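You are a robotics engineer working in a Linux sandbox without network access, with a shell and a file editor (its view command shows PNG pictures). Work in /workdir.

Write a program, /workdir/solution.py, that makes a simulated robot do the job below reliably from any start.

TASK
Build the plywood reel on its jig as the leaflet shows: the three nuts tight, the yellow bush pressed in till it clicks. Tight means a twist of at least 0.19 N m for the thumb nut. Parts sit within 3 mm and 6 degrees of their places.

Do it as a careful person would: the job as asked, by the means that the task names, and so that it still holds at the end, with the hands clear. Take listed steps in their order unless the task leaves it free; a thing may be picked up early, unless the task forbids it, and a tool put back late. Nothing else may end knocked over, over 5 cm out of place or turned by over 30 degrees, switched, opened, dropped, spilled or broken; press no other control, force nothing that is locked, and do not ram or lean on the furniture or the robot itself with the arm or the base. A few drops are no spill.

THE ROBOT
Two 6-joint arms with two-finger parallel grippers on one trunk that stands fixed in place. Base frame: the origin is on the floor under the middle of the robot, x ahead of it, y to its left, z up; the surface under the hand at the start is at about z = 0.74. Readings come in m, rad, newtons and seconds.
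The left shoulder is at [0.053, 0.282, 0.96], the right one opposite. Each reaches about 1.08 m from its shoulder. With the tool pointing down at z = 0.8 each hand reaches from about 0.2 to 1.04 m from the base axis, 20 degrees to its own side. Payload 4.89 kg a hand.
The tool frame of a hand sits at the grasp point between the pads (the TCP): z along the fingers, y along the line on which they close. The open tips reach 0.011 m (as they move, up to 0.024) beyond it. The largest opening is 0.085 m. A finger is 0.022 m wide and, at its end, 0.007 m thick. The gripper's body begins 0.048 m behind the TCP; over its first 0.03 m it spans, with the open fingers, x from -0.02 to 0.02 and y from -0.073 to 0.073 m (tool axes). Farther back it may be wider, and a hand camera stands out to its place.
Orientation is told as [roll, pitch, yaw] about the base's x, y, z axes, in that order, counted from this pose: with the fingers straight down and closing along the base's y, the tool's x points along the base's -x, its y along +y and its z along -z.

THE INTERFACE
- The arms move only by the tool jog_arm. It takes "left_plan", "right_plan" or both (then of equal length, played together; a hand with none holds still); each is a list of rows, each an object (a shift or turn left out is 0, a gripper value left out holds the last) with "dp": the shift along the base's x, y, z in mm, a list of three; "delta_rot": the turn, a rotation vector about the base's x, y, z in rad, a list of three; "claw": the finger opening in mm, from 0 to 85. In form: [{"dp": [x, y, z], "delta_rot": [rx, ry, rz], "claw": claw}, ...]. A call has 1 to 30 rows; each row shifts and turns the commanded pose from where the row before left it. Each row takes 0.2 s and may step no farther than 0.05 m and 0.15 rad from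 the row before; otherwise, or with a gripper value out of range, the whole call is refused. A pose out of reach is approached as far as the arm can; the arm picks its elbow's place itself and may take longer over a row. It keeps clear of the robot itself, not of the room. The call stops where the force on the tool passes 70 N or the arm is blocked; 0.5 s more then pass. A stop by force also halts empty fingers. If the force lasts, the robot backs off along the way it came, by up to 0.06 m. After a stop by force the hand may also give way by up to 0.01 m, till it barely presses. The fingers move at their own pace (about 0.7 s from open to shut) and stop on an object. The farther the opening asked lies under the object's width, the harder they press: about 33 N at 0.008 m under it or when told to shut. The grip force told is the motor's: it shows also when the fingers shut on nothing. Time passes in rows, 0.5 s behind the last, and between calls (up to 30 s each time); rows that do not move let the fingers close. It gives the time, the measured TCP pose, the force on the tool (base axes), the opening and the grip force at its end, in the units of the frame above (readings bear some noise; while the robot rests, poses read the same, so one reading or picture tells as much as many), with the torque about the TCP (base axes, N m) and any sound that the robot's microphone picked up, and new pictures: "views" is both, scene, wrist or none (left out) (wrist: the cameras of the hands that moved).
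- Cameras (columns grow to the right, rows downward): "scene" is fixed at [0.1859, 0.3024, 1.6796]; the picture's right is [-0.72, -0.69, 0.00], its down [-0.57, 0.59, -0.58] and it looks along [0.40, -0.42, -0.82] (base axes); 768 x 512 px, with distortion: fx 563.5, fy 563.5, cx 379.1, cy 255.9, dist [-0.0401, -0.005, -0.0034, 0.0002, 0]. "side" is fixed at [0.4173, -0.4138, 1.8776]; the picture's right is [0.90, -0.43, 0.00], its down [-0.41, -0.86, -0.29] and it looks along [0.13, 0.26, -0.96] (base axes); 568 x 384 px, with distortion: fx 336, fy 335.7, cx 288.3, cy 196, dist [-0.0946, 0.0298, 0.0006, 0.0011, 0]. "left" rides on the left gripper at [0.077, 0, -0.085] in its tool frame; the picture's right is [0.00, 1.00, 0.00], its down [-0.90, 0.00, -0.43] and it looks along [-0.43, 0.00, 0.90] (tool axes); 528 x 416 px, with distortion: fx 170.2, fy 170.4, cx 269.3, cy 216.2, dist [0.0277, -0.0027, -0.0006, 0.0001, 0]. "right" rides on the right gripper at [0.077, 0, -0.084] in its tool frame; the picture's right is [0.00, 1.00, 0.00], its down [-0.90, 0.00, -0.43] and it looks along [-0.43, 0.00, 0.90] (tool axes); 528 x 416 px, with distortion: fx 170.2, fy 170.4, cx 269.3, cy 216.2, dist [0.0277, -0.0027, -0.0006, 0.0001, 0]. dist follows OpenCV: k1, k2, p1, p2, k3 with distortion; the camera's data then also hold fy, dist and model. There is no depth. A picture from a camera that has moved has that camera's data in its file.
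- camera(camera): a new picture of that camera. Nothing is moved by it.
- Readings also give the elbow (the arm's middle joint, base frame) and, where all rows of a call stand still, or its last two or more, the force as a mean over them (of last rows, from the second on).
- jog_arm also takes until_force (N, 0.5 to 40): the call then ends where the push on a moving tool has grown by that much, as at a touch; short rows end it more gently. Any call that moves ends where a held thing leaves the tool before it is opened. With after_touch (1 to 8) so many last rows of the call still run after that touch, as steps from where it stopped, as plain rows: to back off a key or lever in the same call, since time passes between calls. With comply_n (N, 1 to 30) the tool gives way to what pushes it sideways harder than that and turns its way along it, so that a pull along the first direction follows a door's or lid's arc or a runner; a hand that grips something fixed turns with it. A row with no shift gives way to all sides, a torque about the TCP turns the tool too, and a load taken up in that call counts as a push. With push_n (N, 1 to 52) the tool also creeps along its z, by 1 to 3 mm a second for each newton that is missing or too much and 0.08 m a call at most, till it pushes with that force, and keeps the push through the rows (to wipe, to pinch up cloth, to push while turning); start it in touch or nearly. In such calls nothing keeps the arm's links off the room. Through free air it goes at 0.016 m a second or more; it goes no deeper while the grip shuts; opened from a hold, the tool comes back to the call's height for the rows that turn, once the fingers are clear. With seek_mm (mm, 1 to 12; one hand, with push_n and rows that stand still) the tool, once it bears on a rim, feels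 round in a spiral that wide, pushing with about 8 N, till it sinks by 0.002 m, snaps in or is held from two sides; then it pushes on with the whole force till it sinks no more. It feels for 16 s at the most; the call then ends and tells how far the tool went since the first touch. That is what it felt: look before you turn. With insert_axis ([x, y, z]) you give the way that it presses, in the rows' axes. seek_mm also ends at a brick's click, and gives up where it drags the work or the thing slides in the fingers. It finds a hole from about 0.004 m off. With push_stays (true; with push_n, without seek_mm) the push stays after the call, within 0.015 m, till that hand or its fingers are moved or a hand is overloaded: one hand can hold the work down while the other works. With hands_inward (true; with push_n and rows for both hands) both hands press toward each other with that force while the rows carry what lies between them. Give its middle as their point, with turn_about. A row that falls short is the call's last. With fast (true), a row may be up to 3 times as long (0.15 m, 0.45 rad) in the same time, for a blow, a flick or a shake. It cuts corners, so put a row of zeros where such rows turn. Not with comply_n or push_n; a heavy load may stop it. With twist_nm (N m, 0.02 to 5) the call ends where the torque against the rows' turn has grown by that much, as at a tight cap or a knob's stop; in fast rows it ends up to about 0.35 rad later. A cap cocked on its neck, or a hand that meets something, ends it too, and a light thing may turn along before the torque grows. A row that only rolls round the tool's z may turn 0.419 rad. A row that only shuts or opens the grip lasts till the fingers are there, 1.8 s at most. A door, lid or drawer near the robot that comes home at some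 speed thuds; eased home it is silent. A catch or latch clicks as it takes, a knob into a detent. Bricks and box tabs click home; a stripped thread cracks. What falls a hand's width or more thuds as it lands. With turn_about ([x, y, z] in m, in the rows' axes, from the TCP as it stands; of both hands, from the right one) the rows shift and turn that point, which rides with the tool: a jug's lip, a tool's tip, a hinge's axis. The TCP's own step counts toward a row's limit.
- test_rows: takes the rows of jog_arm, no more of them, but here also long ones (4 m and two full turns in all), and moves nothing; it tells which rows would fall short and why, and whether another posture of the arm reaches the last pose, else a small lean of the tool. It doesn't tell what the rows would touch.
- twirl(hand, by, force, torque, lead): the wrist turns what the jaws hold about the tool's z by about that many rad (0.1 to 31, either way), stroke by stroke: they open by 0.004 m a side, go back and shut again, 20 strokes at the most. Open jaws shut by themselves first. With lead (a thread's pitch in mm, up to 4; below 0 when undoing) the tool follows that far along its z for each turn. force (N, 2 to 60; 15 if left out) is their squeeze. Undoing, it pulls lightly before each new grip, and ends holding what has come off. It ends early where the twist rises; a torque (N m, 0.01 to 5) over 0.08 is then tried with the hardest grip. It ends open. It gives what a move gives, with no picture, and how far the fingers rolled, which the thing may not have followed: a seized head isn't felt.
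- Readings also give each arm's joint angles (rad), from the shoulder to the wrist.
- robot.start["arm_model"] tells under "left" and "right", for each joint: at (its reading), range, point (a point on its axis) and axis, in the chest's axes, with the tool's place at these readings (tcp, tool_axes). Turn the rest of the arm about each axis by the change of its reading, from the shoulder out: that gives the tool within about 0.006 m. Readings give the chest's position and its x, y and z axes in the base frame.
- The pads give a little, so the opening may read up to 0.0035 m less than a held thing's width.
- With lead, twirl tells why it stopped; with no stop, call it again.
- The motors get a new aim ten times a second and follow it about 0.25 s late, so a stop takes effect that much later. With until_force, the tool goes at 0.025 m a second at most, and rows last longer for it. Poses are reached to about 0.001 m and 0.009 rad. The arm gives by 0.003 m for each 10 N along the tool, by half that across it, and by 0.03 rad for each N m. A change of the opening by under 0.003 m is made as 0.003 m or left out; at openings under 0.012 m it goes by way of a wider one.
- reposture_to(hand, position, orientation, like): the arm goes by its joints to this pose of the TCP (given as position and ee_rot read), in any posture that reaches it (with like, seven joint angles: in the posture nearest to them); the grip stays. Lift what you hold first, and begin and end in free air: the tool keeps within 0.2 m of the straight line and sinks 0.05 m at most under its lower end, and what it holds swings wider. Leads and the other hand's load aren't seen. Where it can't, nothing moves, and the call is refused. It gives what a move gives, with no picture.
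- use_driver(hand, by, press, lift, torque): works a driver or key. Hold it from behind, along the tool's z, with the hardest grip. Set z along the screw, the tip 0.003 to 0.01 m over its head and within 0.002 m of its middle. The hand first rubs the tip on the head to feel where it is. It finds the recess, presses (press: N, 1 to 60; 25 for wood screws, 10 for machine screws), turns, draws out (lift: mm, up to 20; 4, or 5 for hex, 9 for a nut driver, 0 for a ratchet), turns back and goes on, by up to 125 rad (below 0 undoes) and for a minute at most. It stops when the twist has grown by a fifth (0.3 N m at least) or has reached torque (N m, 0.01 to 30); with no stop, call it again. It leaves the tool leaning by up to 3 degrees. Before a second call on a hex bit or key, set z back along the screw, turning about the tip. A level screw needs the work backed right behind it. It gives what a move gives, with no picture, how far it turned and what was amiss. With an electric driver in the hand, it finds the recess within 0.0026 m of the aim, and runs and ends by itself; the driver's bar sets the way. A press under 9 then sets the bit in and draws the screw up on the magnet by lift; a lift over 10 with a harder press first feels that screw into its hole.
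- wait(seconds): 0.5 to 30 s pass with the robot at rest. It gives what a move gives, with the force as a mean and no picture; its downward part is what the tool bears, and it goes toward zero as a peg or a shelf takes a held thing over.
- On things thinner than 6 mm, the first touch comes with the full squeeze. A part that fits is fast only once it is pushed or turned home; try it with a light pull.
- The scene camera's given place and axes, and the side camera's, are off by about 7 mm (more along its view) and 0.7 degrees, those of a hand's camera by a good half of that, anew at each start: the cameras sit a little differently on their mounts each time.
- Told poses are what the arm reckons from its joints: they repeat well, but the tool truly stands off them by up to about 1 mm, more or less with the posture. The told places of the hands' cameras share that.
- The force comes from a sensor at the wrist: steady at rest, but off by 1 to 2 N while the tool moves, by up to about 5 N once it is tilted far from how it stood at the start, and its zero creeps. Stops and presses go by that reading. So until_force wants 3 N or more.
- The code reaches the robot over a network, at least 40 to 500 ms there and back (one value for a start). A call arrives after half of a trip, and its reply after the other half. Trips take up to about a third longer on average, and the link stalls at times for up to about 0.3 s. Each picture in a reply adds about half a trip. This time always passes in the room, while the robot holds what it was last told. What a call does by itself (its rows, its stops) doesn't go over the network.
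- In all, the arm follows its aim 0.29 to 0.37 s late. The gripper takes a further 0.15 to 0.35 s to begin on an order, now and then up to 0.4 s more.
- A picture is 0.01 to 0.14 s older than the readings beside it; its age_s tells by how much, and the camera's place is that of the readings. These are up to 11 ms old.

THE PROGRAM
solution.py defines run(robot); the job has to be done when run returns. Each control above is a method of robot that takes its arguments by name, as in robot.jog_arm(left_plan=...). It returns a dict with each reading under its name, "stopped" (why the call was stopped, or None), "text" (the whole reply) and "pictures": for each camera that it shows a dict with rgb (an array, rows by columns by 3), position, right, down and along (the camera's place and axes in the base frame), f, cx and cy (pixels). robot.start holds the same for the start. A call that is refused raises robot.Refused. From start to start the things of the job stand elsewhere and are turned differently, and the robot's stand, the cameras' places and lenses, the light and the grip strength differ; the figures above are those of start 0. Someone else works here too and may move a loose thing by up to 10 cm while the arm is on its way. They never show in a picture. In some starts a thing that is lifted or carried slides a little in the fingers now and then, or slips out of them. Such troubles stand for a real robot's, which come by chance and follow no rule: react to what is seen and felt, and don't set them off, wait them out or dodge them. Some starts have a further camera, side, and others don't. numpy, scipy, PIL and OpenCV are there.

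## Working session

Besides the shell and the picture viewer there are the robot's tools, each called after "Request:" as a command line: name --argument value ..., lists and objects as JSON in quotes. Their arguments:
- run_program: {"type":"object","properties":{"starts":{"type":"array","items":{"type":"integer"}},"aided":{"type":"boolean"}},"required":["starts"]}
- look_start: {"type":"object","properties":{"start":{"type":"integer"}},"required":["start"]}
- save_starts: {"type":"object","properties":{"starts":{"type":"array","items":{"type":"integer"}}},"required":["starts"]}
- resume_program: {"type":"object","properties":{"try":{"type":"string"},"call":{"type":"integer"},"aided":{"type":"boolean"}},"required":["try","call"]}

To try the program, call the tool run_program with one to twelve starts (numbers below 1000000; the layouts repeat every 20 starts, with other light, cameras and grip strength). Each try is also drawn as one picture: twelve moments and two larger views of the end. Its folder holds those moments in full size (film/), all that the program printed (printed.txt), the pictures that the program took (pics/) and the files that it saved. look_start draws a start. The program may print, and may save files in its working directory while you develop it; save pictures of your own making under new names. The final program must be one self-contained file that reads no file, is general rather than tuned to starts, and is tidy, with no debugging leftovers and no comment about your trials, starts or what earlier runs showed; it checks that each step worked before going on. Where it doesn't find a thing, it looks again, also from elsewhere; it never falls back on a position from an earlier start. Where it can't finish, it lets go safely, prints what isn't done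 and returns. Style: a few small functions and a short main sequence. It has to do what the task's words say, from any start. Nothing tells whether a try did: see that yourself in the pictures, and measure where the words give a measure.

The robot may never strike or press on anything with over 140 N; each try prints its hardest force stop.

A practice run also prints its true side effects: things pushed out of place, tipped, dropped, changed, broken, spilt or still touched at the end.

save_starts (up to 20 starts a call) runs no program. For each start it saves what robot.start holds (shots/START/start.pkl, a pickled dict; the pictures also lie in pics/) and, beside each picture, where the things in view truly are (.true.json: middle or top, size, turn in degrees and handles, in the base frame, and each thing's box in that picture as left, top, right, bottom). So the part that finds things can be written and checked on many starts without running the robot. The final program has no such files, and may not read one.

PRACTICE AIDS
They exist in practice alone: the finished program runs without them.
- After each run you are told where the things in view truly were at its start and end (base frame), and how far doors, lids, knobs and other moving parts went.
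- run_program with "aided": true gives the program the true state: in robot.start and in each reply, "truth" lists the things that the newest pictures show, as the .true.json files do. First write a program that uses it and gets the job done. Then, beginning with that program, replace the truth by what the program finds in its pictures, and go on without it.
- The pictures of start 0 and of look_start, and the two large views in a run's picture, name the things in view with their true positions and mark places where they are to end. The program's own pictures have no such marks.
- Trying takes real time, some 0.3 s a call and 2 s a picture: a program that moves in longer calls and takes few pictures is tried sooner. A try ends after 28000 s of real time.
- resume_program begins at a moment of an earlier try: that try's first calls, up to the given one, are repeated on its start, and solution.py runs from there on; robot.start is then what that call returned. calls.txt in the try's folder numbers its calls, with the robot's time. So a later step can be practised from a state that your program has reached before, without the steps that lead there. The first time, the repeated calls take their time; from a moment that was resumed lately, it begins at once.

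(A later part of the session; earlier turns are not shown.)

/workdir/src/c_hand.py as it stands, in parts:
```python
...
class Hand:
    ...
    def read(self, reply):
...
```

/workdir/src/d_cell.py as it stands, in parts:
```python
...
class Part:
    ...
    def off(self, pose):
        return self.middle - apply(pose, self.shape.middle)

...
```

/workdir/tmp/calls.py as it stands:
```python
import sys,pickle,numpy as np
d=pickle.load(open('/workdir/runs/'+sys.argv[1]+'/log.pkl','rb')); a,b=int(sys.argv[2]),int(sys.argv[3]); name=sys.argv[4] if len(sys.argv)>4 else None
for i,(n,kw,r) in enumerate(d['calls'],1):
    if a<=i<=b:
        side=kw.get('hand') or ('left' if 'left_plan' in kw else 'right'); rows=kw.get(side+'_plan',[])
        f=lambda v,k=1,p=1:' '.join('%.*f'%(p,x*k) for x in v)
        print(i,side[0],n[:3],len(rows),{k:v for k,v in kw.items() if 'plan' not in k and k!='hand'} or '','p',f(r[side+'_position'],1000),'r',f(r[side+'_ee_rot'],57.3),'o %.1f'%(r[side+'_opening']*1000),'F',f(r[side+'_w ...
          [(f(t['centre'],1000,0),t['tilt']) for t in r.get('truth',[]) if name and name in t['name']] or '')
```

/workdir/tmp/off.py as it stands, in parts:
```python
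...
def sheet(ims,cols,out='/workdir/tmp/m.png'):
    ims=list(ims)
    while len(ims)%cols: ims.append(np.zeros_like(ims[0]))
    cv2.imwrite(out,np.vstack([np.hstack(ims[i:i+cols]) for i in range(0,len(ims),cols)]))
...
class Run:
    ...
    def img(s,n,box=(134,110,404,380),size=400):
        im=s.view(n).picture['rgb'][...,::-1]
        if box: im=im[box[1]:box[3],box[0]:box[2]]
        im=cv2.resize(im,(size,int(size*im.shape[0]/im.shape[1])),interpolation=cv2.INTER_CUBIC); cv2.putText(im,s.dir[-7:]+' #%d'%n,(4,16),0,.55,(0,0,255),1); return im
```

Request:
run_program --starts '[61,74,71,63]' --aided true

```text
start 61: the program ran to its end; ended at 2108 s after 594 calls; force stops 1, the hardest at 70 N; side effects: none; picture: runs/016_start61/film.png
truly, at the start (base frame, m): barrel stave middle [0.523, 0.295, 0.796], turned 0.0 degrees; barrel stave middle [0.523, 0.195, 0.796], turned 0.0 degrees; barrel stave middle [0.585, 0.295, 0.796], turned 0.0 degrees; barrel stave middle [0.585, 0.195, 0.796], turned 0.0 degrees; barrel stave middle [0.647, 0.295, 0.796], turned 0.0 degrees; barrel stave middle [0.647, 0.195, 0.796], turned 0.0 degrees; arbor tube middle [0.457, 0.322, 0.79], turned 95.0 degrees; upper reel flange middle [0.618, -0.342, 0.759], turned -83.0 degrees; thumb nut middle [0.744, -0.099, 0.75], turned 106.0 degrees; thumb nut middle [0.426, -0.403, 0.75], turned -2.0 degrees; thumb nut middle [0.404, -0.211, 0.75], turned 87.0 degrees; arbor bush middle [0.469, 0.19, 0.752], turned 42.0 degrees; lower reel flange middle [0.575, -0.05, 0.818], turned -90.0 degrees; leaflet middle [0.918, -0.073, 0.873], turned -91.0 degrees
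truly, at the end (base frame, m): barrel stave middle [0.574, 0.017, 0.806], turned 90.0 degrees; barrel stave middle [0.518, -0.016, 0.806], turned 149.0 degrees; barrel stave middle [0.517, -0.083, 0.806], turned -150.0 degrees; barrel stave middle [0.574, -0.116, 0.806], turned -91.0 degrees; barrel stave middle [0.632, -0.016, 0.806], turned 31.0 degrees; barrel stave middle [0.632, -0.083, 0.806], turned -30.0 degrees; arbor tube middle [0.575, -0.05, 0.806], turned 101.0 degrees; upper reel flange middle [0.576, -0.049, 0.869], turned -90.0 degrees; thumb nut middle [0.547, -0.097, 0.878], turned 117.0 degrees; thumb nut middle [0.548, -0.002, 0.878], turned -38.0 degrees; thumb nut middle [0.63, -0.05, 0.878], turned 26.0 degrees; arbor bush middle [0.576, -0.049, 0.886], turned 42.0 degrees
RETRY 119 the stave slipped out of the fingers
RETRY 231 the left arm did not get where it was sent
RETRY 489 the right arm did not get where it was sent
RETRY 524 the left arm did not get where it was sent
RETRY 555 the right arm did not get where it was sent
The reel is built.
retries 5 real 3334 s

start 74: the program ran to its end; ended at 2473 s after 828 calls; force stops 1, the hardest at 70 N; side effects: none; picture: runs/016_start74/film.png
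truly, at the start (base frame, m): barrel stave middle [0.573, 0.195, 0.796], turned 0.0 degrees; barrel stave middle [0.573, 0.095, 0.796], turned 0.0 degrees; barrel stave middle [0.635, 0.195, 0.796], turned 0.0 degrees; barrel stave middle [0.635, 0.095, 0.796], turned 0.0 degrees; barrel stave middle [0.697, 0.195, 0.796], turned 0.0 degrees; barrel stave middle [0.697, 0.095, 0.796], turned 0.0 degrees; arbor tube middle [0.464, 0.244, 0.79], turned 101.0 degrees; upper reel flange middle [0.647, -0.574, 0.759], turned 4.0 degrees; thumb nut middle [0.449, -0.108, 0.75], turned 63.0 degrees; thumb nut middle [0.484, -0.343, 0.75], turned -70.0 degrees; thumb nut middle [0.727, -0.33, 0.75], turned 137.0 degrees; arbor bush middle [0.593, 0.01, 0.752], turned 173.0 degrees; lower reel flange middle [0.625, -0.15, 0.818], turned -90.0 degrees
truly, at the end (base frame, m): barrel stave middle [0.568, -0.183, 0.806], turned -150.0 degrees; barrel stave middle [0.625, -0.216, 0.806], turned -91.0 degrees; barrel stave middle [0.683, -0.118, 0.806], turned 30.0 degrees; barrel stave middle [0.682, -0.183, 0.806], turned -30.0 degrees; barrel stave middle [0.625, -0.084, 0.806], turned 90.0 degrees; barrel stave middle [0.568, -0.117, 0.806], turned 150.0 degrees; arbor tube middle [0.626, -0.15, 0.806], turned 101.0 degrees; upper reel flange middle [0.626, -0.15, 0.869], turned 30.0 degrees; thumb nut middle [0.681, -0.15, 0.878], turned -3.0 degrees; thumb nut middle [0.598, -0.198, 0.878], turned -84.0 degrees; thumb nut middle [0.598, -0.103, 0.878], turned 63.0 degrees; arbor bush middle [0.626, -0.15, 0.886], turned -101.0 degrees
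RETRY 85 the stave slipped out of the fingers
RETRY 225 the stave is not where it was
RETRY 525 the right arm did not get where it was sent
RETRY 560 the left arm did not get where it was sent
RETRY 591 the right arm did not get where it was sent
RETRY 626 the left arm did not get where it was sent
RETRY 657 the right arm did not get where it was sent
RETRY 692 the left arm did not get where it was sent
RETRY 723 the right arm did not get where it was sent
RETRY 758 the left arm did not get where it was sent
RETRY 789 the right arm did not get where it was sent
The reel is built.
retries 11 real 3576 s

start 71: the program ran to its end; ended at 2189 s after 825 calls; force stops 0; side effects: none; picture: runs/016_start71/film.png
truly, at the start (base frame, m): barrel stave middle [0.573, 0.195, 0.796], turned 0.0 degrees; barrel stave middle [0.573, 0.095, 0.796], turned 0.0 degrees; barrel stave middle [0.635, 0.195, 0.796], turned 0.0 degrees; barrel stave middle [0.635, 0.095, 0.796], turned 0.0 degrees; barrel stave middle [0.697, 0.195, 0.796], turned 0.0 degrees; barrel stave middle [0.697, 0.095, 0.796], turned 0.0 degrees; arbor tube middle [0.495, 0.036, 0.79], turned -40.0 degrees; upper reel flange middle [0.687, -0.45, 0.759], turned 164.0 degrees; thumb nut middle [0.45, -0.536, 0.75], turned 66.0 degrees; thumb nut middle [0.456, -0.183, 0.75], turned 52.0 degrees; thumb nut middle [0.462, -0.324, 0.75], turned -55.0 degrees; arbor bush middle [0.453, -0.083, 0.752], turned 2.0 degrees; lower reel flange middle [0.625, -0.15, 0.818], turned -90.0 degrees; leaflet middle [0.961, -0.23, 0.873], turned -88.0 degrees
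truly, at the end (base frame, m): barrel stave middle [0.568, -0.117, 0.806], turned 150.0 degrees; barrel stave middle [0.683, -0.117, 0.806], turned 30.0 degrees; barrel stave middle [0.625, -0.083, 0.806], turned 90.0 degrees; barrel stave middle [0.625, -0.216, 0.806], turned -91.0 degrees; barrel stave middle [0.568, -0.183, 0.806], turned -150.0 degrees; barrel stave middle [0.682, -0.183, 0.806], turned -30.0 degrees; arbor tube middle [0.626, -0.15, 0.806], turned -44.0 degrees; upper reel flange middle [0.625, -0.15, 0.869], turned 150.0 degrees; thumb nut middle [0.598, -0.102, 0.878], turned 38.0 degrees; thumb nut middle [0.598, -0.197, 0.878], turned 0.0 degrees; thumb nut middle [0.681, -0.15, 0.878], turned -68.0 degrees; arbor bush middle [0.625, -0.15, 0.886], turned -13.0 degrees
RETRY 426 the right arm did not get where it was sent
RETRY 461 the left arm did not get where it was sent
RETRY 492 the right arm did not get where it was sent
RETRY 527 the left arm did not get where it was sent
RETRY 558 the right arm did not get where it was sent
RETRY 593 the left arm did not get where it was sent
RETRY 624 the right arm did not get where it was sent
RETRY 659 the left arm did not get where it was sent
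RETRY 690 the right arm did not get where it was sent
RETRY 725 the left arm did not get where it was sent
RETRY 756 the right arm did not get where it was sent
RETRY 791 the left arm did not get where it was sent
RETRY 822 the right arm did not get where it was sent
Stopped: the right arm did not get where it was sent
Not done: press bush
retries 13 real 3558 s

start 63: the program ran to its end; ended at 1486 s after 518 calls; force stops 0; side effects: dm stave4 on the floor; picture: runs/016_start63/film.png
truly, at the start (base frame, m): barrel stave middle [0.573, 0.345, 0.796], turned 0.0 degrees; barrel stave middle [0.573, 0.245, 0.796], turned 0.0 degrees; barrel stave middle [0.635, 0.345, 0.796], turned 0.0 degrees; barrel stave middle [0.635, 0.245, 0.796], turned 0.0 degrees; barrel stave middle [0.697, 0.345, 0.796], turned 0.0 degrees; barrel stave middle [0.697, 0.245, 0.796], turned 0.0 degrees; arbor tube middle [0.456, 0.291, 0.79], turned -171.0 degrees; upper reel flange middle [0.642, -0.336, 0.759], turned -80.0 degrees; thumb nut middle [0.565, -0.157, 0.75], turned 153.0 degrees; thumb nut middle [0.446, -0.004, 0.75], turned 141.0 degrees; thumb nut middle [0.458, -0.157, 0.75], turned 179.0 degrees; arbor bush middle [0.773, 0.245, 0.752], turned -127.0 degrees; lower reel flange middle [0.625, 0.0, 0.818], turned -90.0 degrees
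truly, at the end (base frame, m): barrel stave middle [0.758, 0.084, 0.771], turned -163.0 degrees; barrel stave middle [0.637, -0.075, 0.817], turned -89.0 degrees; barrel stave middle [0.635, 0.345, 0.796], turned 0.0 degrees; barrel stave middle [0.704, -0.032, 0.817], turned -28.0 degrees; barrel stave middle [-0.124, 0.996, 0.009], turned 59.0 degrees; barrel stave middle [0.789, -0.102, 0.755], turned -170.0 degrees; arbor tube middle [0.667, 0.037, 0.789], turned -46.0 degrees; upper reel flange middle [0.642, -0.336, 0.759], turned -80.0 degrees; thumb nut middle [0.565, -0.157, 0.75], turned 153.0 degrees; thumb nut middle [0.446, -0.004, 0.75], turned 141.0 degrees; thumb nut middle [0.458, -0.157, 0.75], turned 179.0 degrees; arbor bush middle [0.773, 0.245, 0.752], turned -127.0 degrees
RETRY 79 the stave slipped out of the fingers
RETRY 167 the left arm did not get where it was sent
RETRY 168 the left arm did not get where it was sent
RETRY 171 the stave slipped out of the fingers
RETRY 231 the stave is not where it was
RETRY 364 the left arm did not get where it was sent
RETRY 365 the left arm did not get where it was sent
RETRY 413 the left arm did not get where it was sent
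RETRY 414 the left arm did not get where it was sent
RETRY 462 the left arm did not get where it was sent
RETRY 463 the left arm did not get where it was sent
RETRY 511 the left arm did not get where it was sent
RETRY 512 the left arm did not get where it was sent
Stopped: the left arm did not get where it was sent
Not done: mount tube, mount stave 1, mount stave 2, mount stave 3, mount stave 4, mount stave 5, mount stave 6, inspect stave 6, mount upper flange, mount nut 1, mount nut 2, mount nut 3, tighten nut 1, tighten nut 2, tighten nut 3, mount bush, press bush
retries 13 real 1906 s
```

```bash
cd /workdir; grep -n -B4 "RETRY" runs/016_start71/log.txt | cut -c1-210 | head -24; python3 tmp/calls.py 016_start71 421 428 | cut -c1-170; python3 tmp/calls.py 016_start71 455 462 | cut -c1-170
```

```text
212-#420 t1444 confirm bush <-0.6 -0.0 0.1|0.0 -0.1 -0.0> 0.84
213-#420 t1444 STEP press bush
214-#425 t1453 pressed <0.1 0.6 0.8|0.3 -0.5 0.1> ( snap)
215-#426 t1454 short <0.3 0.0 24.9|-0.4 0.3 -0.0> ()
216:#426 t1454 RETRY the right arm did not get where it was sent
--
221-#453 t1498 still there nut [0.680 -0.150 0.877] [0.3 -0.2 -1.7] 0.76
222-#453 t1498 STEP press bush
223-#460 t1518 pressed <0.6 -0.0 1.3|-0.1 -0.6 0.5> ( snap)
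224-#461 t1520 short <-0.3 -0.2 28.5|-0.1 0.3 -0.3> ()
225:#461 t1520 RETRY the left arm did not get where it was sent
--
230-#486 t1564 still there nut [0.680 -0.150 0.877] [-0.0 -0.2 -1.8] 0.77
231-#486 t1564 STEP press bush
232-#491 t1575 pressed <-0.2 0.6 0.8|0.3 -0.4 0.2> ( snap)
233-#492 t1577 short <-0.2 -0.2 24.1|-0.1 -0.0 -0.0> ()
234:#492 t1577 RETRY the right arm did not get where it was sent
--
239-#519 t1623 still there nut [0.680 -0.150 0.877] [0.1 -0.1 -1.7] 0.74
240-#519 t1623 STEP press bush
241-#526 t1641 pressed <0.5 -0.8 1.2|0.2 -0.4 0.4> ( snap)
242-#527 t1642 short <-0.1 0.6 28.1|0.2 0.5 -0.1> ()
243:#527 t1642 RETRY the left arm did not get where it was sent
--
421 r jog 1  p 625.1 -150.1 959.4 r 0.1 0.6 0.1 o 48.9 F -0.4 -0.8 -0.5   
422 r jog 1  p 624.4 -150.7 959.5 r 0.1 -0.1 -0.5 o 17.7 F -0.1 -1.0 0.0   
423 r jog 1  p 624.6 -149.8 932.2 r -0.2 0.2 0.0 o 17.7 F -0.3 -1.1 0.1   
424 r jog 1 {'until_force': 8} p 624.2 -149.8 925.1 r 0.1 -0.2 0.0 o 17.9 F -0.1 -0.7 0.7  stopped in row 1 (right hand): the force on t 
425 r jog 15 {'push_n': 52} p 624.1 -149.4 923.6 r -0.3 -0.5 -0.1 o 17.7 F -11.5 -4.4 54.5 snap  
426 r jog 1  p 624.0 -149.5 928.7 r 0.1 -0.1 -0.1 o 50.4 F -0.1 -0.6 0.0   
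427 r jog 2  p 624.2 -149.1 969.2 r 0.1 -0.2 -0.1 o 50.7 F -0.6 -0.9 -0.3   
428 r jog 3  p 624.2 -149.4 1060.0 r 0.1 -0.2 -0.1 o 50.7 F -0.6 -0.6 -0.3   
455 r jog 17  p 419.4 -550.4 1059.7 r 0.3 0.2 0.0 o 85.3 F -0.3 -0.3 0.0   
456 l jog 21  p 624.3 -149.1 1059.5 r -0.1 -0.3 0.1 o 17.7 F -0.7 0.0 0.2   
457 l jog 5  p 625.1 -150.0 959.7 r 0.0 -0.2 0.1 o 17.7 F -0.6 0.1 0.6   
458 l jog 1  p 624.3 -150.5 932.3 r 0.0 0.5 0.1 o 17.7 F -0.5 0.0 -0.2   
459 l jog 1 {'until_force': 8} p 623.6 -149.9 923.2 r 0.0 -0.2 -0.4 o 17.7 F -0.3 1.0 3.2   
460 l jog 15 {'push_n': 52} p 623.6 -150.0 923.1 r 0.1 -0.6 -0.5 o 15.6 F -7.5 6.6 54.9   
461 l jog 1  p 624.2 -150.2 924.6 r 0.1 -0.3 -0.2 o 50.4 F 0.3 -0.2 0.0   
462 l jog 2  p 623.5 -149.9 964.2 r 0.1 -0.3 -0.2 o 50.4 F -0.6 0.0 -0.2   
```

```bash
cd /workdir && grep -v "still there\|align\|found\|base " runs/016_start63/log.txt | cut -c1-200 | sed -n 5,75p
```

```text
#50 t125 leaflet 1.66 <877.0 8.0 0.0|0.0 0.0 -10.0>
#50 t125 STEP mount tube
#50 t125 pick left tube 1.63 32 <455.8 290.7 827.8|-0.1 0.1 1.5> <625.5 -0.4 844.5|-0.0 -0.0 0.0>
#53 t162 confirm tube <-0.2 0.6 -0.2|0.0 -0.2 -0.0> 0.82
#56 t167 confirm tube <0.3 0.1 0.4|-0.0 -0.2 -0.0> 0.71
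#57 t169 gripped tube left 31.60 <0.3 0.3 0.3|-0.3 0.2 -0.2>
#61 t178 in hand tube <0.1 0.4 -0.2|0.3 -0.4 0.0> 0.85 0.85 [0.0 0.0]
#65 t184 lowered True 2.80 (1.00 -0.70 -2.00)
#66 t201 sought  -0.00 <1.7 0.1 -0.0|0.2 0.1 0.8>
#69 t206 confirm tube <1.2 0.2 1.3|0.1 0.2 -0.0> 0.68
#69 t206 STEP mount stave 1
#69 t206 pick left stave 5.49 11 <700.3 244.9 833.3|-0.1 -0.1 89.7> <685.7 -35.1 845.0|-0.0 -0.0 60.0>
#72 t212 confirm stave <0.7 -0.7 0.5|0.0 -0.3 0.5> 0.81
#75 t218 confirm stave <0.1 -0.6 0.7|0.0 -0.0 0.0> 0.71
#76 t220 gripped stave left 11.30 <-0.9 -0.3 1.0|-0.2 0.0 0.0>
#79 t227 RETRY the stave slipped out of the fingers
#105 t280 best fit stave [0.698 0.345 0.794] 1.25 0.74 0.88
#118 t340 best fit stave [0.636 0.345 0.795] 179.06 0.73 0.87
#118 t340 STEP mount stave 1
#118 t340 pick left stave 5.44 11 <638.2 244.7 833.5|-0.2 -0.1 90.2> <685.7 -35.1 845.0|-0.0 -0.0 60.0>
#121 t370 confirm stave <0.9 0.3 0.4|0.0 -0.2 -0.3> 0.77
#124 t375 confirm stave <-0.1 -0.9 0.7|-0.0 -0.0 0.4> 0.77
#125 t377 gripped stave left 11.30 <-0.5 0.1 0.8|-0.2 -0.2 0.3>
#129 t386 in hand stave <0.1 0.0 -0.2|0.1 -0.1 -0.0> 0.76 0.76 [0.0 0.0]
#133 t392 lowered False 0.13 (0.80 -0.80 2.00)
#136 t396 confirm stave <0.0 0.1 0.3|-0.0 -0.2 0.3> 0.73
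#136 t396 STEP mount stave 2
#136 t396 pick left stave 4.09 11 <576.1 244.8 833.8|-0.4 -0.3 90.0> <625.5 -69.9 845.0|-0.0 -0.0 0.0>
#140 t403 confirm stave <0.6 0.0 0.0|-0.0 -0.1 0.1> 0.80
#143 t409 confirm stave <-0.3 -0.9 0.8|0.0 0.1 0.2> 0.73
#144 t411 gripped stave left 11.30 <-1.1 0.5 0.5|-0.1 0.1 -0.0>
#148 t420 in hand stave <0.1 -0.0 -0.2|-0.0 -0.3 0.2> 0.76 0.76 [0.0 0.0]
#152 t426 lowered False 0.47 (0.80 0.20 3.60)
#155 t430 confirm stave <-1.1 0.2 0.4|0.1 -0.0 -0.3> 0.74
#155 t430 STEP mount stave 3
#155 t430 pick left stave 5.44 11 <700.4 344.8 833.9|0.1 -0.2 -90.1> <685.6 34.4 845.0|0.0 -0.0 -60.0>
#158 t437 confirm stave <0.9 0.4 -0.0|-0.0 -0.3 -0.0> 0.85
#161 t442 confirm stave <0.2 0.5 0.7|0.0 0.1 -0.0> 0.71
#162 t444 gripped stave left 11.30 <-0.5 -0.3 0.5|-0.4 -0.2 -0.2>
#166 t452 in hand stave <-1.0 0.1 3.3|0.0 -0.1 1.1> 0.62 0.56 [-1.5 3.0]
#167 t454 short <-1.9 0.1 -6.7|0.0 -0.3 -0.2> ()
#167 t454 RETRY the left arm did not get where it was sent
#168 t457 short <1.9 -0.2 10.9|0.1 0.5 -0.1> ()
#168 t457 RETRY the left arm did not get where it was sent
#171 t466 RETRY the stave slipped out of the fingers
#197 t515 best fit stave [0.779 -0.093 0.756] 81.54 0.77 0.90
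#208 t566 best fit stave [0.779 -0.093 0.756] 81.32 0.74 0.88
#208 t566 STEP mount stave 3
#208 t566 pick left stave 6.31 11 <576.7 345.1 832.9|0.1 -0.2 -89.7> <685.6 34.4 845.0|0.0 -0.0 -60.0>
#213 t600 confirm stave <0.8 0.2 0.5|-0.0 -0.2 -0.3> 0.79
#216 t606 confirm stave <-0.2 0.5 1.2|0.0 0.1 -0.2> 0.78
#217 t608 gripped stave left 11.30 <-0.2 -0.3 0.5|-0.4 -0.0 -0.3>
#221 t617 in hand stave <-3.4 0.4 0.1|0.1 0.3 3.0> 0.74 0.33 [-4.5 1.5]
#225 t623 lowered False 0.46 (0.40 0.40 1.00)
#228 t628 confirm stave <0.9 0.2 -0.6|-0.0 -0.0 -0.1> 0.65
#228 t628 STEP mount stave 4
#228 t628 plan_move stave [0.779 -0.093 0.756] 61 30
#228 t628 pick left stave 10.65 70.70 <789.4 -98.1 766.1|-10.0 -3.4 -34.5> <517.2 500.0 780.7|0.0 75.0 -0.0>
#231 t642 confirm stave <-2.0 0.3 -1.3|0.5 0.8 0.5> 0.17
#231 t642 RETRY the stave is not where it was
#256 t692 best fit stave [0.635 0.345 0.795] 0.61 0.70 0.84
#269 t753 best fit stave [0.636 0.345 0.795] 1.21 0.71 0.83
#269 t753 best fit stave [0.636 0.345 0.795] 1.26 0.70 0.83
#280 t810 best fit stave [0.636 0.345 0.795] 179.46 0.72 0.84
#280 t810 best fit stave [0.636 0.345 0.795] 0.87 0.70 0.82
#291 t867 best fit stave [0.635 0.347 0.796] 0.78 0.73 0.85
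#291 t867 best fit stave [0.636 0.345 0.795] 0.85 0.71 0.83
#302 t924 best fit stave [0.637 0.345 0.795] 2.26 0.69 0.81
#302 t924 best fit tube [0.600 0.354 0.874] 142.03 0.30 0.50
#314 t982 best fit tube [0.595 0.352 0.880] 38.02 0.32 0.54
#338 t1056 best fit tube [0.651 0.008 0.814] 3.01 0.45 0.61
```

```bash
cd /workdir && python3 tmp/calls.py 016_start63 77 80 | cut -c1-150;  python3 tmp/calls.py 016_start63 162 172 | cut -c1-170; python3 tmp/calls.py 016_start63 362 367 | cut -c1-170; grep "still there" runs/016_start63/log.txt | cut -c1-100 | sed -n 1,12p; cat > tmp/v.py <<'E'
exec(open('/workdir/tmp/off.py').read())
R=Run(sys.argv[1]); box=None if 'full' in sys.argv else (134,110,404,380)
ns=[int(a) for a in sys.argv[2:] if a.isdigit()]
sheet([R.img(n,box,500 if box is None else 400) for n in ns],min(len(ns),3))
E
python3 tmp/v.py 016_start63 full 129 148 166 221 231 338
```

```text
77 l jog 5  p 700.2 245.0 995.7 r -0.4 0.0 90.2 o 11.3 F 1.6 -0.1 -0.3   
78 l jog 9  p 699.3 -42.3 996.0 r -0.1 -0.1 59.8 o 11.3 F 0.9 0.3 -0.6   
79 l jog 6  p 700.0 -42.0 918.2 r -0.2 -0.2 59.8 o 0.0 F 0.3 -0.8 0.0 thud stopped in row 4 (left hand): the held thing  
80 l jog 2  p 699.9 -42.0 918.4 r -0.3 -0.2 59.8 o 12.8 F 0.6 -0.5 0.2   
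162 l jog 2  p 700.8 345.2 834.4 r 0.6 -0.2 -90.0 o 11.3 F 1.4 -0.4 0.7   
163 l jog 4  p 700.4 345.1 960.3 r 0.6 -0.2 -90.0 o 11.3 F 1.4 -0.4 -0.6   
164 l jog 9  p 698.8 41.4 960.0 r -0.5 -0.2 -60.0 o 11.3 F 0.9 0.1 0.0   
165 l jog 4  p 699.4 41.4 868.4 r 0.1 -0.4 -60.1 o 11.3 F -1.3 1.2 9.1   
166 l jog 1 {'views': 'wrist'} p 699.5 41.4 868.4 r 0.2 -0.4 -60.1 o 11.3 F -1.3 0.7 9.2   
167 l jog 1  p 699.8 41.6 868.4 r 0.0 -0.5 -58.6 o 11.3 F -0.8 -1.1 21.7   
168 l jog 3  p 698.7 43.1 953.5 r -0.1 0.0 -58.5 o 11.3 F 0.8 0.2 -0.5   
169 l jog 1  p 698.5 43.1 965.9 r -0.1 0.0 -58.5 o 11.3 F 1.4 -0.1 0.2   
170 l jog 14  p 503.5 459.6 965.2 r 0.3 0.1 0.9 o 11.3 F 1.6 -0.4 -0.3   
171 l jog 5  p 504.3 458.3 899.9 r 0.1 -0.3 0.9 o 0.0 F 1.3 -1.4 0.5 thud, thud stopped in row 4 (left hand): the held thing  
172 l jog 2  p 504.5 458.3 899.9 r 0.2 -0.3 0.9 o 12.8 F 1.5 -1.2 0.5 thud, thud  
362 l jog 1 {'views': 'wrist'} p 626.2 -0.7 863.6 r 0.1 0.5 0.2 o 31.9 F 0.3 -0.4 -0.9   
363 l jog 1  p 626.3 -0.9 861.4 r 0.1 0.5 0.1 o 31.9 F -0.6 1.4 6.0   
364 l jog 1  p 627.1 -0.5 861.2 r 0.1 0.3 -0.4 o 31.9 F -2.2 2.9 20.7   
365 l jog 4  p 626.2 -0.3 981.7 r 0.1 0.6 -0.4 o 31.9 F 0.6 -1.4 -2.0   
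366 l jog 1  p 625.9 -0.3 994.2 r 0.1 0.6 -0.4 o 31.9 F 1.1 -0.6 -2.5   
367 l jog 14  p 505.1 454.8 993.9 r 0.0 0.4 -14.6 o 31.9 F 0.9 -1.5 -1.5   
#105 t280 still there upper flange [0.643 -0.336 0.759] [0.066 0.244 0.243] 0.89
#105 t280 still there stave [0.697 0.345 0.795] [-0.042 -0.157 0.482] 0.91
#105 t280 still there stave [0.573 0.245 0.795] [-0.491 -0.188 0.041] 0.87
#105 t280 still there stave [0.573 0.345 0.794] [0.350 0.036 -0.810] 0.84
#105 t280 still there stave [0.635 0.245 0.794] [-0.398 0.057 0.065] 0.85
#105 t280 still there stave [0.635 0.345 0.795] [0.058 -0.032 0.093] 0.85
#105 t280 still there tube [0.627 -0.000 0.807] [-0.7 0.5 1.5] 0.58
#105 t280 still there bush [0.773 0.245 0.751] [-0.088 -0.049 -0.216] 0.86
#105 t280 still there nut [0.565 -0.158 0.748] [0.134 -0.514 -1.031] 0.86
#105 t280 still there nut [0.458 -0.157 0.750] [0.079 0.075 0.219] 0.85
#105 t280 still there nut [0.446 -0.004 0.748] [-0.8 -0.2 -1.8] 0.83
#197 t515 still there upper flange [0.643 -0.336 0.759] [0.115 0.085 0.047] 0.90
```

View /workdir/tmp/m.png

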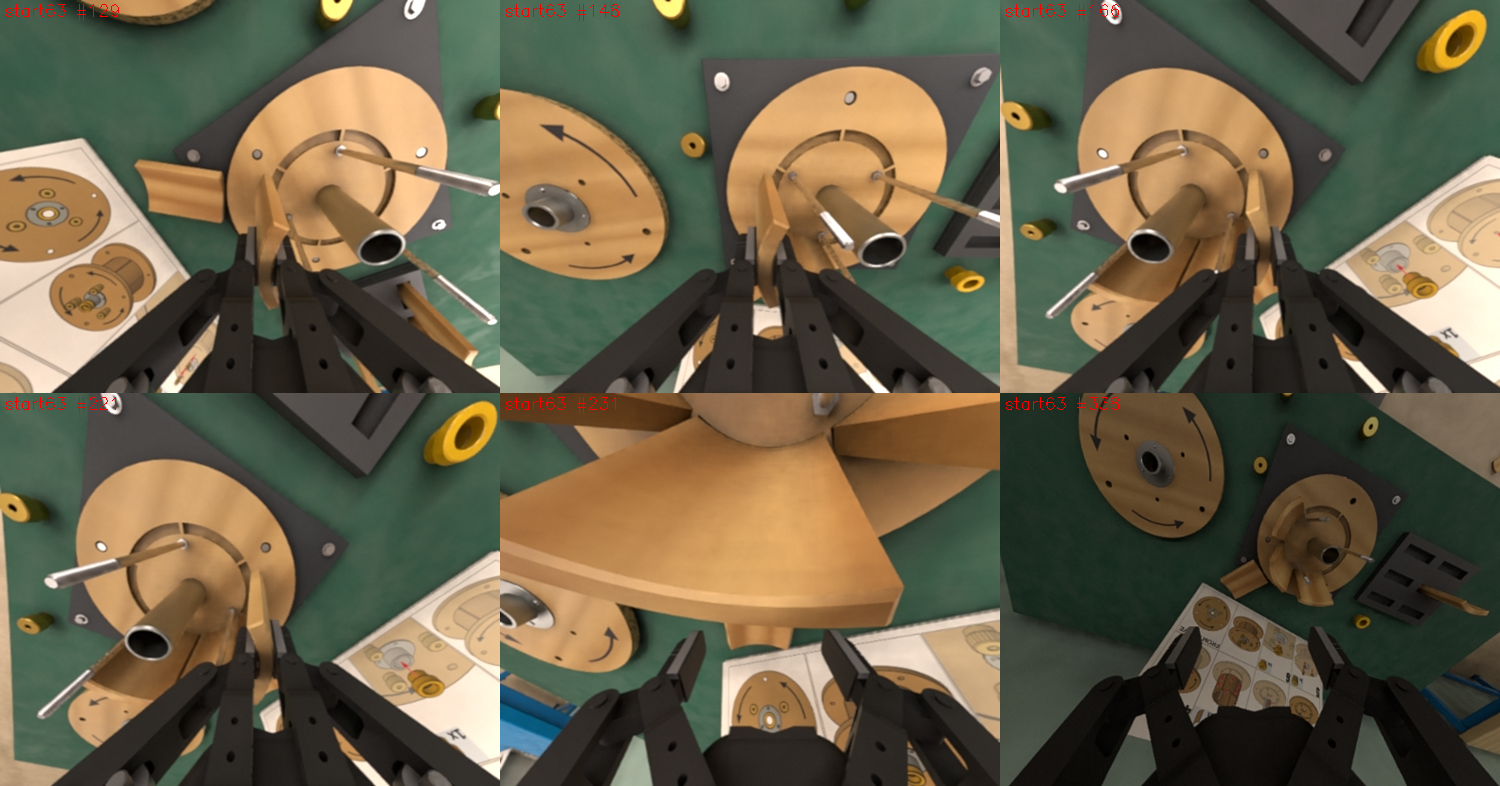

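```bash
cd /workdir && cat > tmp/v1.py <<'E'
exec(open('/workdir/tmp/off.py').read())
R=Run('016_start63')
sheet([R.img(n,(200,140,340,350),400) for n in (161,166,221,148)],4)
E
python3 tmp/v1.py; python3 tmp/calls.py 016_start63 161 171 stave | sed 's/.*F /F /' | cut -c1-330; ls runs/016_start63/film
```

```text
F 1.5 -0.5 0.6   [('573 345 796', 0), ('626 -65 806', 0), ('635 345 796', 0), ('683 -32 806', 0), ('697 345 796', 0), ('779 -93 756', 98)]
F 1.4 -0.4 0.7   [('573 345 796', 0), ('626 -65 806', 0), ('635 345 796', 0), ('683 -32 806', 0), ('698 345 796', 0), ('779 -93 756', 98)]
F 1.4 -0.4 -0.6   [('573 345 796', 0), ('626 -65 806', 0), ('635 345 796', 0), ('683 -32 806', 0), ('698 345 903', 1), ('779 -93 756', 98)]
F 0.9 0.1 0.0   [('573 345 796', 0), ('626 -65 806', 0), ('635 345 796', 0), ('683 -32 806', 0), ('695 39 903', 1), ('779 -93 756', 98)]
F -1.3 1.2 9.1   [('573 345 796', 0), ('626 -65 806', 0), ('635 345 796', 0), ('683 -32 806', 0), ('696 40 812', 0), ('779 -93 756', 98)]
F -1.3 0.7 9.2   [('573 345 796', 0), ('626 -65 806', 0), ('635 345 796', 0), ('683 -32 806', 0), ('696 40 812', 0), ('779 -93 756', 98)]
F -0.8 -1.1 21.7   [('573 345 796', 0), ('626 -65 806', 0), ('635 345 796', 0), ('683 -32 806', 0), ('697 40 812', 0), ('779 -93 756', 98)]
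F 0.8 0.2 -0.5   [('573 345 796', 0), ('626 -65 806', 0), ('635 345 796', 0), ('683 -32 806', 0), ('695 41 897', 1), ('779 -93 756', 98)]
F 1.4 -0.1 0.2   [('573 345 796', 0), ('626 -65 806', 0), ('635 345 796', 0), ('683 -32 806', 0), ('695 41 909', 1), ('779 -93 756', 98)]
F 1.6 -0.4 -0.3   [('573 345 796', 0), ('626 -65 806', 0), ('635 345 796', 0), ('683 -32 806', 0), ('503 456 909', 1), ('779 -93 756', 98)]
F 1.3 -1.4 0.5 thud, thud stopped in row 4 (left hand): the held thing  [('573 345 796', 0), ('626 -65 806', 0), ('635 345 796', 0), ('683 -32 806', 0), ('264 665 57', 82), ('779 -93 756', 98)]
00_0s.png
01_39s.png
02_78s.png
03_123s.png
04_201s.png
05_311s.png
06_409s.png
07_588s.png
08_728s.png
09_1087s.png
10_1274s.png
11_1486s.png
```

View /workdir/tmp/m.png

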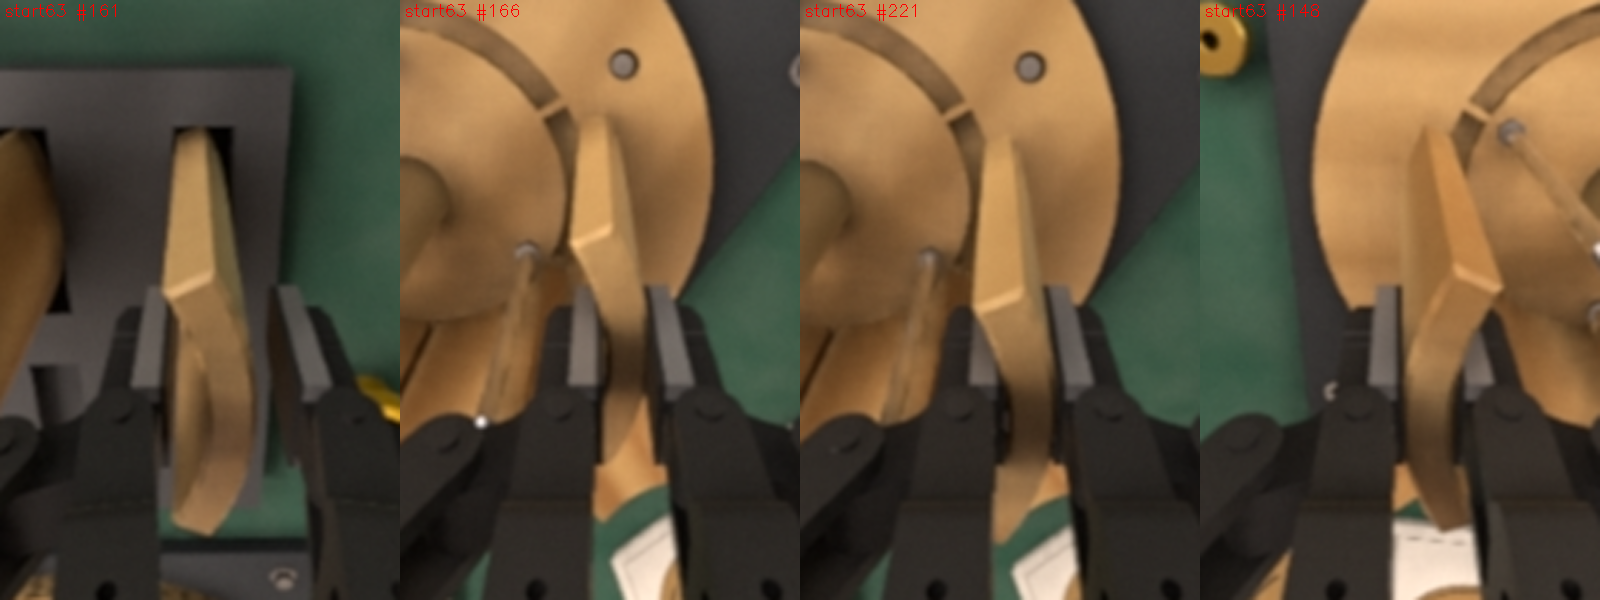

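```bash
cd /workdir && python3 tmp/calls.py 016_start63 228 236 | cut -c1-150; python3 tmp/calls.py 016_start63 229 236 stave | sed 's/.*F /F /' | cut -c1-230;python3 tmp/calls.py 016_start63 229 256 lower | sed 's/.*F /F /' | cut -c1-80 | sort -k5 -u | head -5; grep "#256.*still there" runs/016_start63/log.txt | cut -c1-100; grep -v "still there\|align\|found\|base " runs/016_start63/log.txt | cut -c1-170 | sed -n 76,95p
```

```text
228 l jog 1 {'views': 'wrist'} p 684.0 38.1 895.6 r 0.2 -0.5 -57.2 o 24.1 F 1.4 -1.1 -0.4   
229 l jog 5  p 788.3 -91.3 895.6 r -8.6 -5.8 -33.8 o 85.3 F 1.0 0.6 0.3   
230 l jog 4  p 790.1 -90.6 805.7 r -8.6 -6.4 -34.3 o 85.3 F 1.1 -0.9 0.1   
231 l jog 1 {'views': 'wrist'} p 790.1 -90.6 805.7 r -8.6 -6.3 -34.4 o 85.3 F 1.2 -0.9 -0.1   
232 l jog 2  p 789.7 -83.5 845.7 r -8.6 -6.4 -34.4 o 85.3 F 1.3 -0.6 0.4   
233 l jog 6  p 789.7 -83.4 1049.0 r -8.6 -8.7 -34.3 o 85.3 F 1.0 -0.6 -0.5   
234 l jog 17  p 566.7 446.7 1051.4 r -0.2 -0.2 3.2 o 85.3 F 1.2 -1.0 0.1   
235 l jog 1 {'views': 'wrist'} p 566.7 446.7 1051.5 r 0.0 -0.1 3.2 o 85.3 F 0.8 -1.1 0.1   
236 l jog 7  p 807.2 447.0 1051.8 r 0.1 0.3 3.6 o 85.3 F 0.9 -1.0 -0.5   
F 1.0 0.6 0.3   [('726 32 813', 19), ('632 -72 810', 20), ('635 345 796', 0), ('710 -47 809', 22), ('-124 996 9', 90), ('789 -102 755', 97)]
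F 1.1 -0.9 0.1   [('726 31 813', 19), ('632 -72 810', 20), ('635 345 796', 0), ('710 -47 809', 22), ('-124 996 9', 90), ('789 -102 755', 97)]
F 1.2 -0.9 -0.1   [('726 31 813', 19), ('632 -72 810', 20), ('635 345 796', 0), ('710 -47 809', 22), ('-124 996 9', 90), ('789 -102 755', 97)]
F 1.3 -0.6 0.4   [('726 31 813', 19), ('632 -72 810', 20), ('635 345 796', 0), ('710 -47 809', 22), ('-124 996 9', 90), ('789 -102 755', 97)]
F 1.0 -0.6 -0.5   [('726 31 813', 19), ('632 -72 810', 20), ('635 345 796', 0), ('710 -47 809', 22), ('-124 996 9', 90), ('789 -102 755', 97)]
F 1.2 -1.0 0.1   [('726 31 813', 19), ('632 -72 810', 20), ('635 345 796', 0), ('710 -47 809', 22), ('-124 996 9', 90), ('789 -102 755', 97)]
F 0.8 -1.1 0.1   [('726 31 813', 19), ('632 -72 810', 20), ('635 345 796', 0), ('710 -47 809', 22), ('-124 996 9', 90), ('789 -102 755', 97)]
F 0.9 -1.0 -0.5   [('726 31 813', 19), ('632 -72 810', 20), ('635 345 796', 0), ('710 -47 809', 22), ('-124 996 9', 90), ('789 -102 755', 97)]
F 1.2 -1.0 0.1   
F 1.0 0.6 0.3   [('650 5 826', 4)]
#256 t692 still there upper flange [0.643 -0.336 0.759] [-0.029 0.125 0.104] 0.88
#256 t692 still there stave [0.625 -0.065 0.806] [-0.906 -0.075 1.016] 0.23
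#256 t692 still there stave [0.683 0.033 0.805] [-0.6 1.5 -0.6] 0.23
#256 t692 still there stave [0.683 -0.033 0.806] [0.130 -0.347 -0.929] 0.22
#256 t692 still there stave [0.635 0.345 0.795] [0.163 -0.019 -0.030] 0.87
#256 t692 still there tube [0.627 -0.000 0.807] [0.308 0.221 -0.092] 0.13
#256 t692 still there bush [0.773 0.245 0.751] [-0.031 -0.268 -0.016] 0.86
#256 t692 still there nut [0.565 -0.158 0.748] [0.039 -0.643 -1.181] 0.86
#256 t692 still there nut [0.458 -0.157 0.750] [-0.030 -0.048 0.224] 0.85
#256 t692 still there nut [0.446 -0.004 0.748] [-0.9 -0.2 -1.9] 0.86
#256 t692 still there stave [0.636 0.345 0.795] [0.516 -0.140 0.195] 0.88
#351 t1116 best fit tube [0.652 0.009 0.814] 177.19 0.53 0.72
#351 t1116 STEP mount tube
#351 t1116 pick left tube 2.37 32 <653.5 8.4 852.3|-0.4 2.8 -22.2> <625.5 -0.4 844.5|-0.0 -0.0 0.0>
#354 t1144 confirm tube <0.1 1.0 0.0|0.6 0.3 -0.0> 0.71
#357 t1150 confirm tube <-0.4 -0.7 0.8|-0.4 0.3 -0.1> 0.68
#358 t1153 gripped tube left 31.90 <-0.5 -0.5 0.4|0.2 0.5 0.2>
#362 t1158 in hand tube <0.2 0.3 0.2|0.1 0.1 0.0> 0.70 0.70 [0.0 0.0]
#364 t1161 short <-0.8 0.5 -7.5|-0.0 -0.1 0.4> ()
#364 t1161 RETRY the left arm did not get where it was sent
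#365 t1165 short <0.8 0.2 11.5|-0.0 0.3 0.0> ()
#365 t1165 RETRY the left arm did not get where it was sent
#369 t1175 in hand tube <-0.4 0.1 0.0|-0.0 0.8 0.0> 0.87 0.87 [0.0 0.0]
#371 t1178 set down True <0.1 -0.5 0.0|-0.2 0.1 -0.0>
#374 t1182 confirm tube <1.0 -0.2 -0.2|0.0 0.1 0.0> 0.80
#398 t1230 STEP mount tube
#398 t1230 pick left tube 2.63 32 <504.2 455.8 827.8|-0.1 -0.1 0.0> <625.5 -0.4 844.5|-0.0 -0.0 0.0>
#403 t1242 confirm tube <-0.5 0.0 -0.1|-0.0 0.1 -0.0> 0.84
#406 t1248 confirm tube <0.2 -0.0 0.3|-0.1 0.2 -0.0> 0.74
#407 t1250 gripped tube left 31.90 <-0.7 -0.1 0.4|0.1 0.3 0.2>
#411 t1260 in hand tube <0.1 0.4 -0.2|0.2 0.0 0.0> 0.69 0.69 [1.5 -1.5]
```

```bash
cd /workdir && grep -v "still there\|align\|found\|base " runs/016_start61/log.txt | cut -c1-150 | awk -F'[# ]' '$2>=116 && $2<=275'; python3 tmp/calls.py 016_start61 226 234 | cut -c1-150
```

```text
#117 t307 confirm stave <-0.1 0.1 1.0|0.0 0.2 0.1> 0.78
#118 t309 gripped stave left 11.30 <-0.5 -0.4 0.8|0.1 -0.0 0.2>
#119 t312 RETRY the stave slipped out of the fingers
#145 t365 best fit stave [0.602 0.161 0.766] 90.81 0.72 0.85
#158 t425 best fit stave [0.602 0.161 0.766] 90.16 0.69 0.81
#158 t425 STEP mount stave 3
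#158 t425 pick left stave 5.39 11 <650.4 294.4 833.9|0.1 -0.3 -90.1> <635.2 -16.0 845.0|0.0 -0.0 -60.0>
#161 t459 confirm stave <0.4 -0.1 -0.0|-0.0 -0.1 0.0> 0.76
#164 t465 confirm stave <-0.1 0.4 1.1|-0.0 0.2 -0.1> 0.75
#165 t467 gripped stave left 11.30 <-0.5 -0.3 0.9|-0.1 -0.1 -0.1>
#169 t476 in hand stave <0.1 0.2 -0.1|0.1 -0.1 -0.1> 0.77 0.77 [0.0 0.0]
#177 t488 lowered False -0.02 (1.70 -0.80 1.20)
#180 t492 confirm stave <0.3 -0.6 -0.0|-0.1 -0.0 0.6> 0.80
#180 t492 STEP mount stave 4
#180 t492 pick left stave 5.28 11 <588.6 294.4 833.0|-0.1 -0.0 89.9> <514.9 -85.5 845.0|0.0 -0.0 -60.0>
#183 t501 confirm stave <0.3 0.4 0.7|0.0 -0.2 0.2> 0.88
#186 t506 confirm stave <-0.1 -0.9 1.1|0.0 0.1 -0.0> 0.81
#187 t509 gripped stave left 11.30 <-0.7 0.4 1.3|0.1 0.2 0.0>
#191 t520 in hand stave <4.6 -0.0 1.6|-0.2 -0.1 3.7> 0.61 0.23 [-4.5 1.5]
#195 t526 lowered False -0.21 (1.00 -0.10 1.50)
#198 t531 confirm stave <0.3 -0.8 0.1|0.0 -0.1 0.0> 0.72
#198 t531 STEP mount stave 5
#198 t531 pick left stave 3.93 11 <526.2 294.8 833.7|0.2 -0.2 -90.0> <575.0 18.7 845.0|-0.0 -0.0 0.0>
#202 t539 confirm stave <0.5 -0.7 -0.1|-0.0 -0.1 0.0> 0.80
#205 t545 confirm stave <-0.2 0.5 1.3|-0.1 0.2 -0.3> 0.77
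#206 t547 gripped stave left 11.30 <-0.3 -0.2 0.9|-0.1 -0.2 -0.3>
#210 t557 in hand stave <-0.9 -0.3 1.4|0.2 -0.4 0.9> 0.77 0.72 [0.0 0.0]
#214 t563 lowered True 3.24 (0.80 0.20 -0.60)
#215 t581 sought  -1.90 <-1.1 2.6 -1.3|-0.7 0.6 -1.4>
#218 t586 confirm stave <-0.1 0.5 -1.0|-0.1 0.2 0.2> 0.68
#218 t586 STEP mount stave 6
#218 t586 plan_move stave [0.602 0.161 0.766] 11 31
#218 t586 pick left stave 10.57 70.70 <594.2 134.7 776.7|-27.8 39.5 69.6> <494.7 453.6 762.7|3.1 -44.9 7.6>
#221 t609 confirm stave <-0.3 0.6 0.0|0.0 0.4 -0.3> 0.75
#224 t615 confirm stave <-0.2 -0.6 -0.5|-0.2 -0.1 0.3> 0.73
#225 t618 gripped stave left 69.80 <0.8 0.1 0.8|-0.4 0.1 -0.1>
#229 t627 in hand stave <-0.2 -0.2 1.7|0.0 -0.6 -0.1> 0.64 0.63 [0.0 0.0]
#231 t630 short <-7.0 0.6 -6.9|0.0 -0.1 0.1> (left hand out of reach, approached as far as the arm can: row 1 (row 1: the arm would meet the robot's b
#231 t630 RETRY the left arm did not get where it was sent
#234 t636 in hand stave <-0.1 -0.1 0.1|0.0 -0.2 -0.0> 0.65 0.65 [0.0 0.0]
#236 t640 set down True <-0.1 0.1 -0.1|0.1 0.2 0.0>
#239 t644 confirm stave <-0.7 0.1 1.0|0.1 -0.0 -0.1> 0.71
#263 t699 STEP mount stave 6
#263 t699 pick left stave 5.24 11 <597.8 454.7 830.0|0.1 0.1 -90.1> <514.9 -16.0 845.0|-0.0 -0.0 60.0>
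#268 t714 confirm stave <-0.6 1.2 -1.6|-0.1 -0.3 -0.8> 0.78
#271 t720 confirm stave <-0.0 -0.2 0.5|-0.0 0.1 0.0> 0.77
#272 t722 gripped stave left 11.30 <0.2 0.1 -0.3|-0.1 0.0 0.2>
226 l jog 2  p 594.1 134.7 822.2 r 1.8 44.8 74.5 o 69.8 F 1.9 1.3 0.7   
227 l jog 20  p 494.1 452.5 822.5 r 0.2 -45.1 7.9 o 69.8 F -0.1 -0.6 0.2   
228 l jog 2  p 494.3 452.9 786.3 r 0.0 -44.9 8.0 o 69.8 F 0.7 -0.6 0.4   
229 l jog 1 {'views': 'wrist'} p 494.3 453.0 786.5 r 0.0 -44.8 8.0 o 69.8 F 0.7 -0.8 0.2   
230 l jog 1  p 493.4 454.5 770.6 r 0.2 -44.4 7.8 o 69.8 F 0.2 0.0 0.5   
231 l jog 1 {'until_force': 4} p 493.5 454.2 768.5 r 0.2 -44.4 7.8 o 69.8 F 0.5 -0.6 0.5   
232 l jog 1  p 493.5 453.5 788.1 r 0.2 -44.4 7.8 o 69.8 F 0.2 -0.2 -0.3   
233 l jog 3  p 583.7 453.7 787.5 r 0.2 -44.4 7.8 o 69.8 F 0.0 -1.4 0.5   
234 l jog 1 {'views': 'wrist'} p 583.7 453.8 787.2 r 0.2 -44.4 7.9 o 69.8 F 0.0 -1.2 0.2   
```

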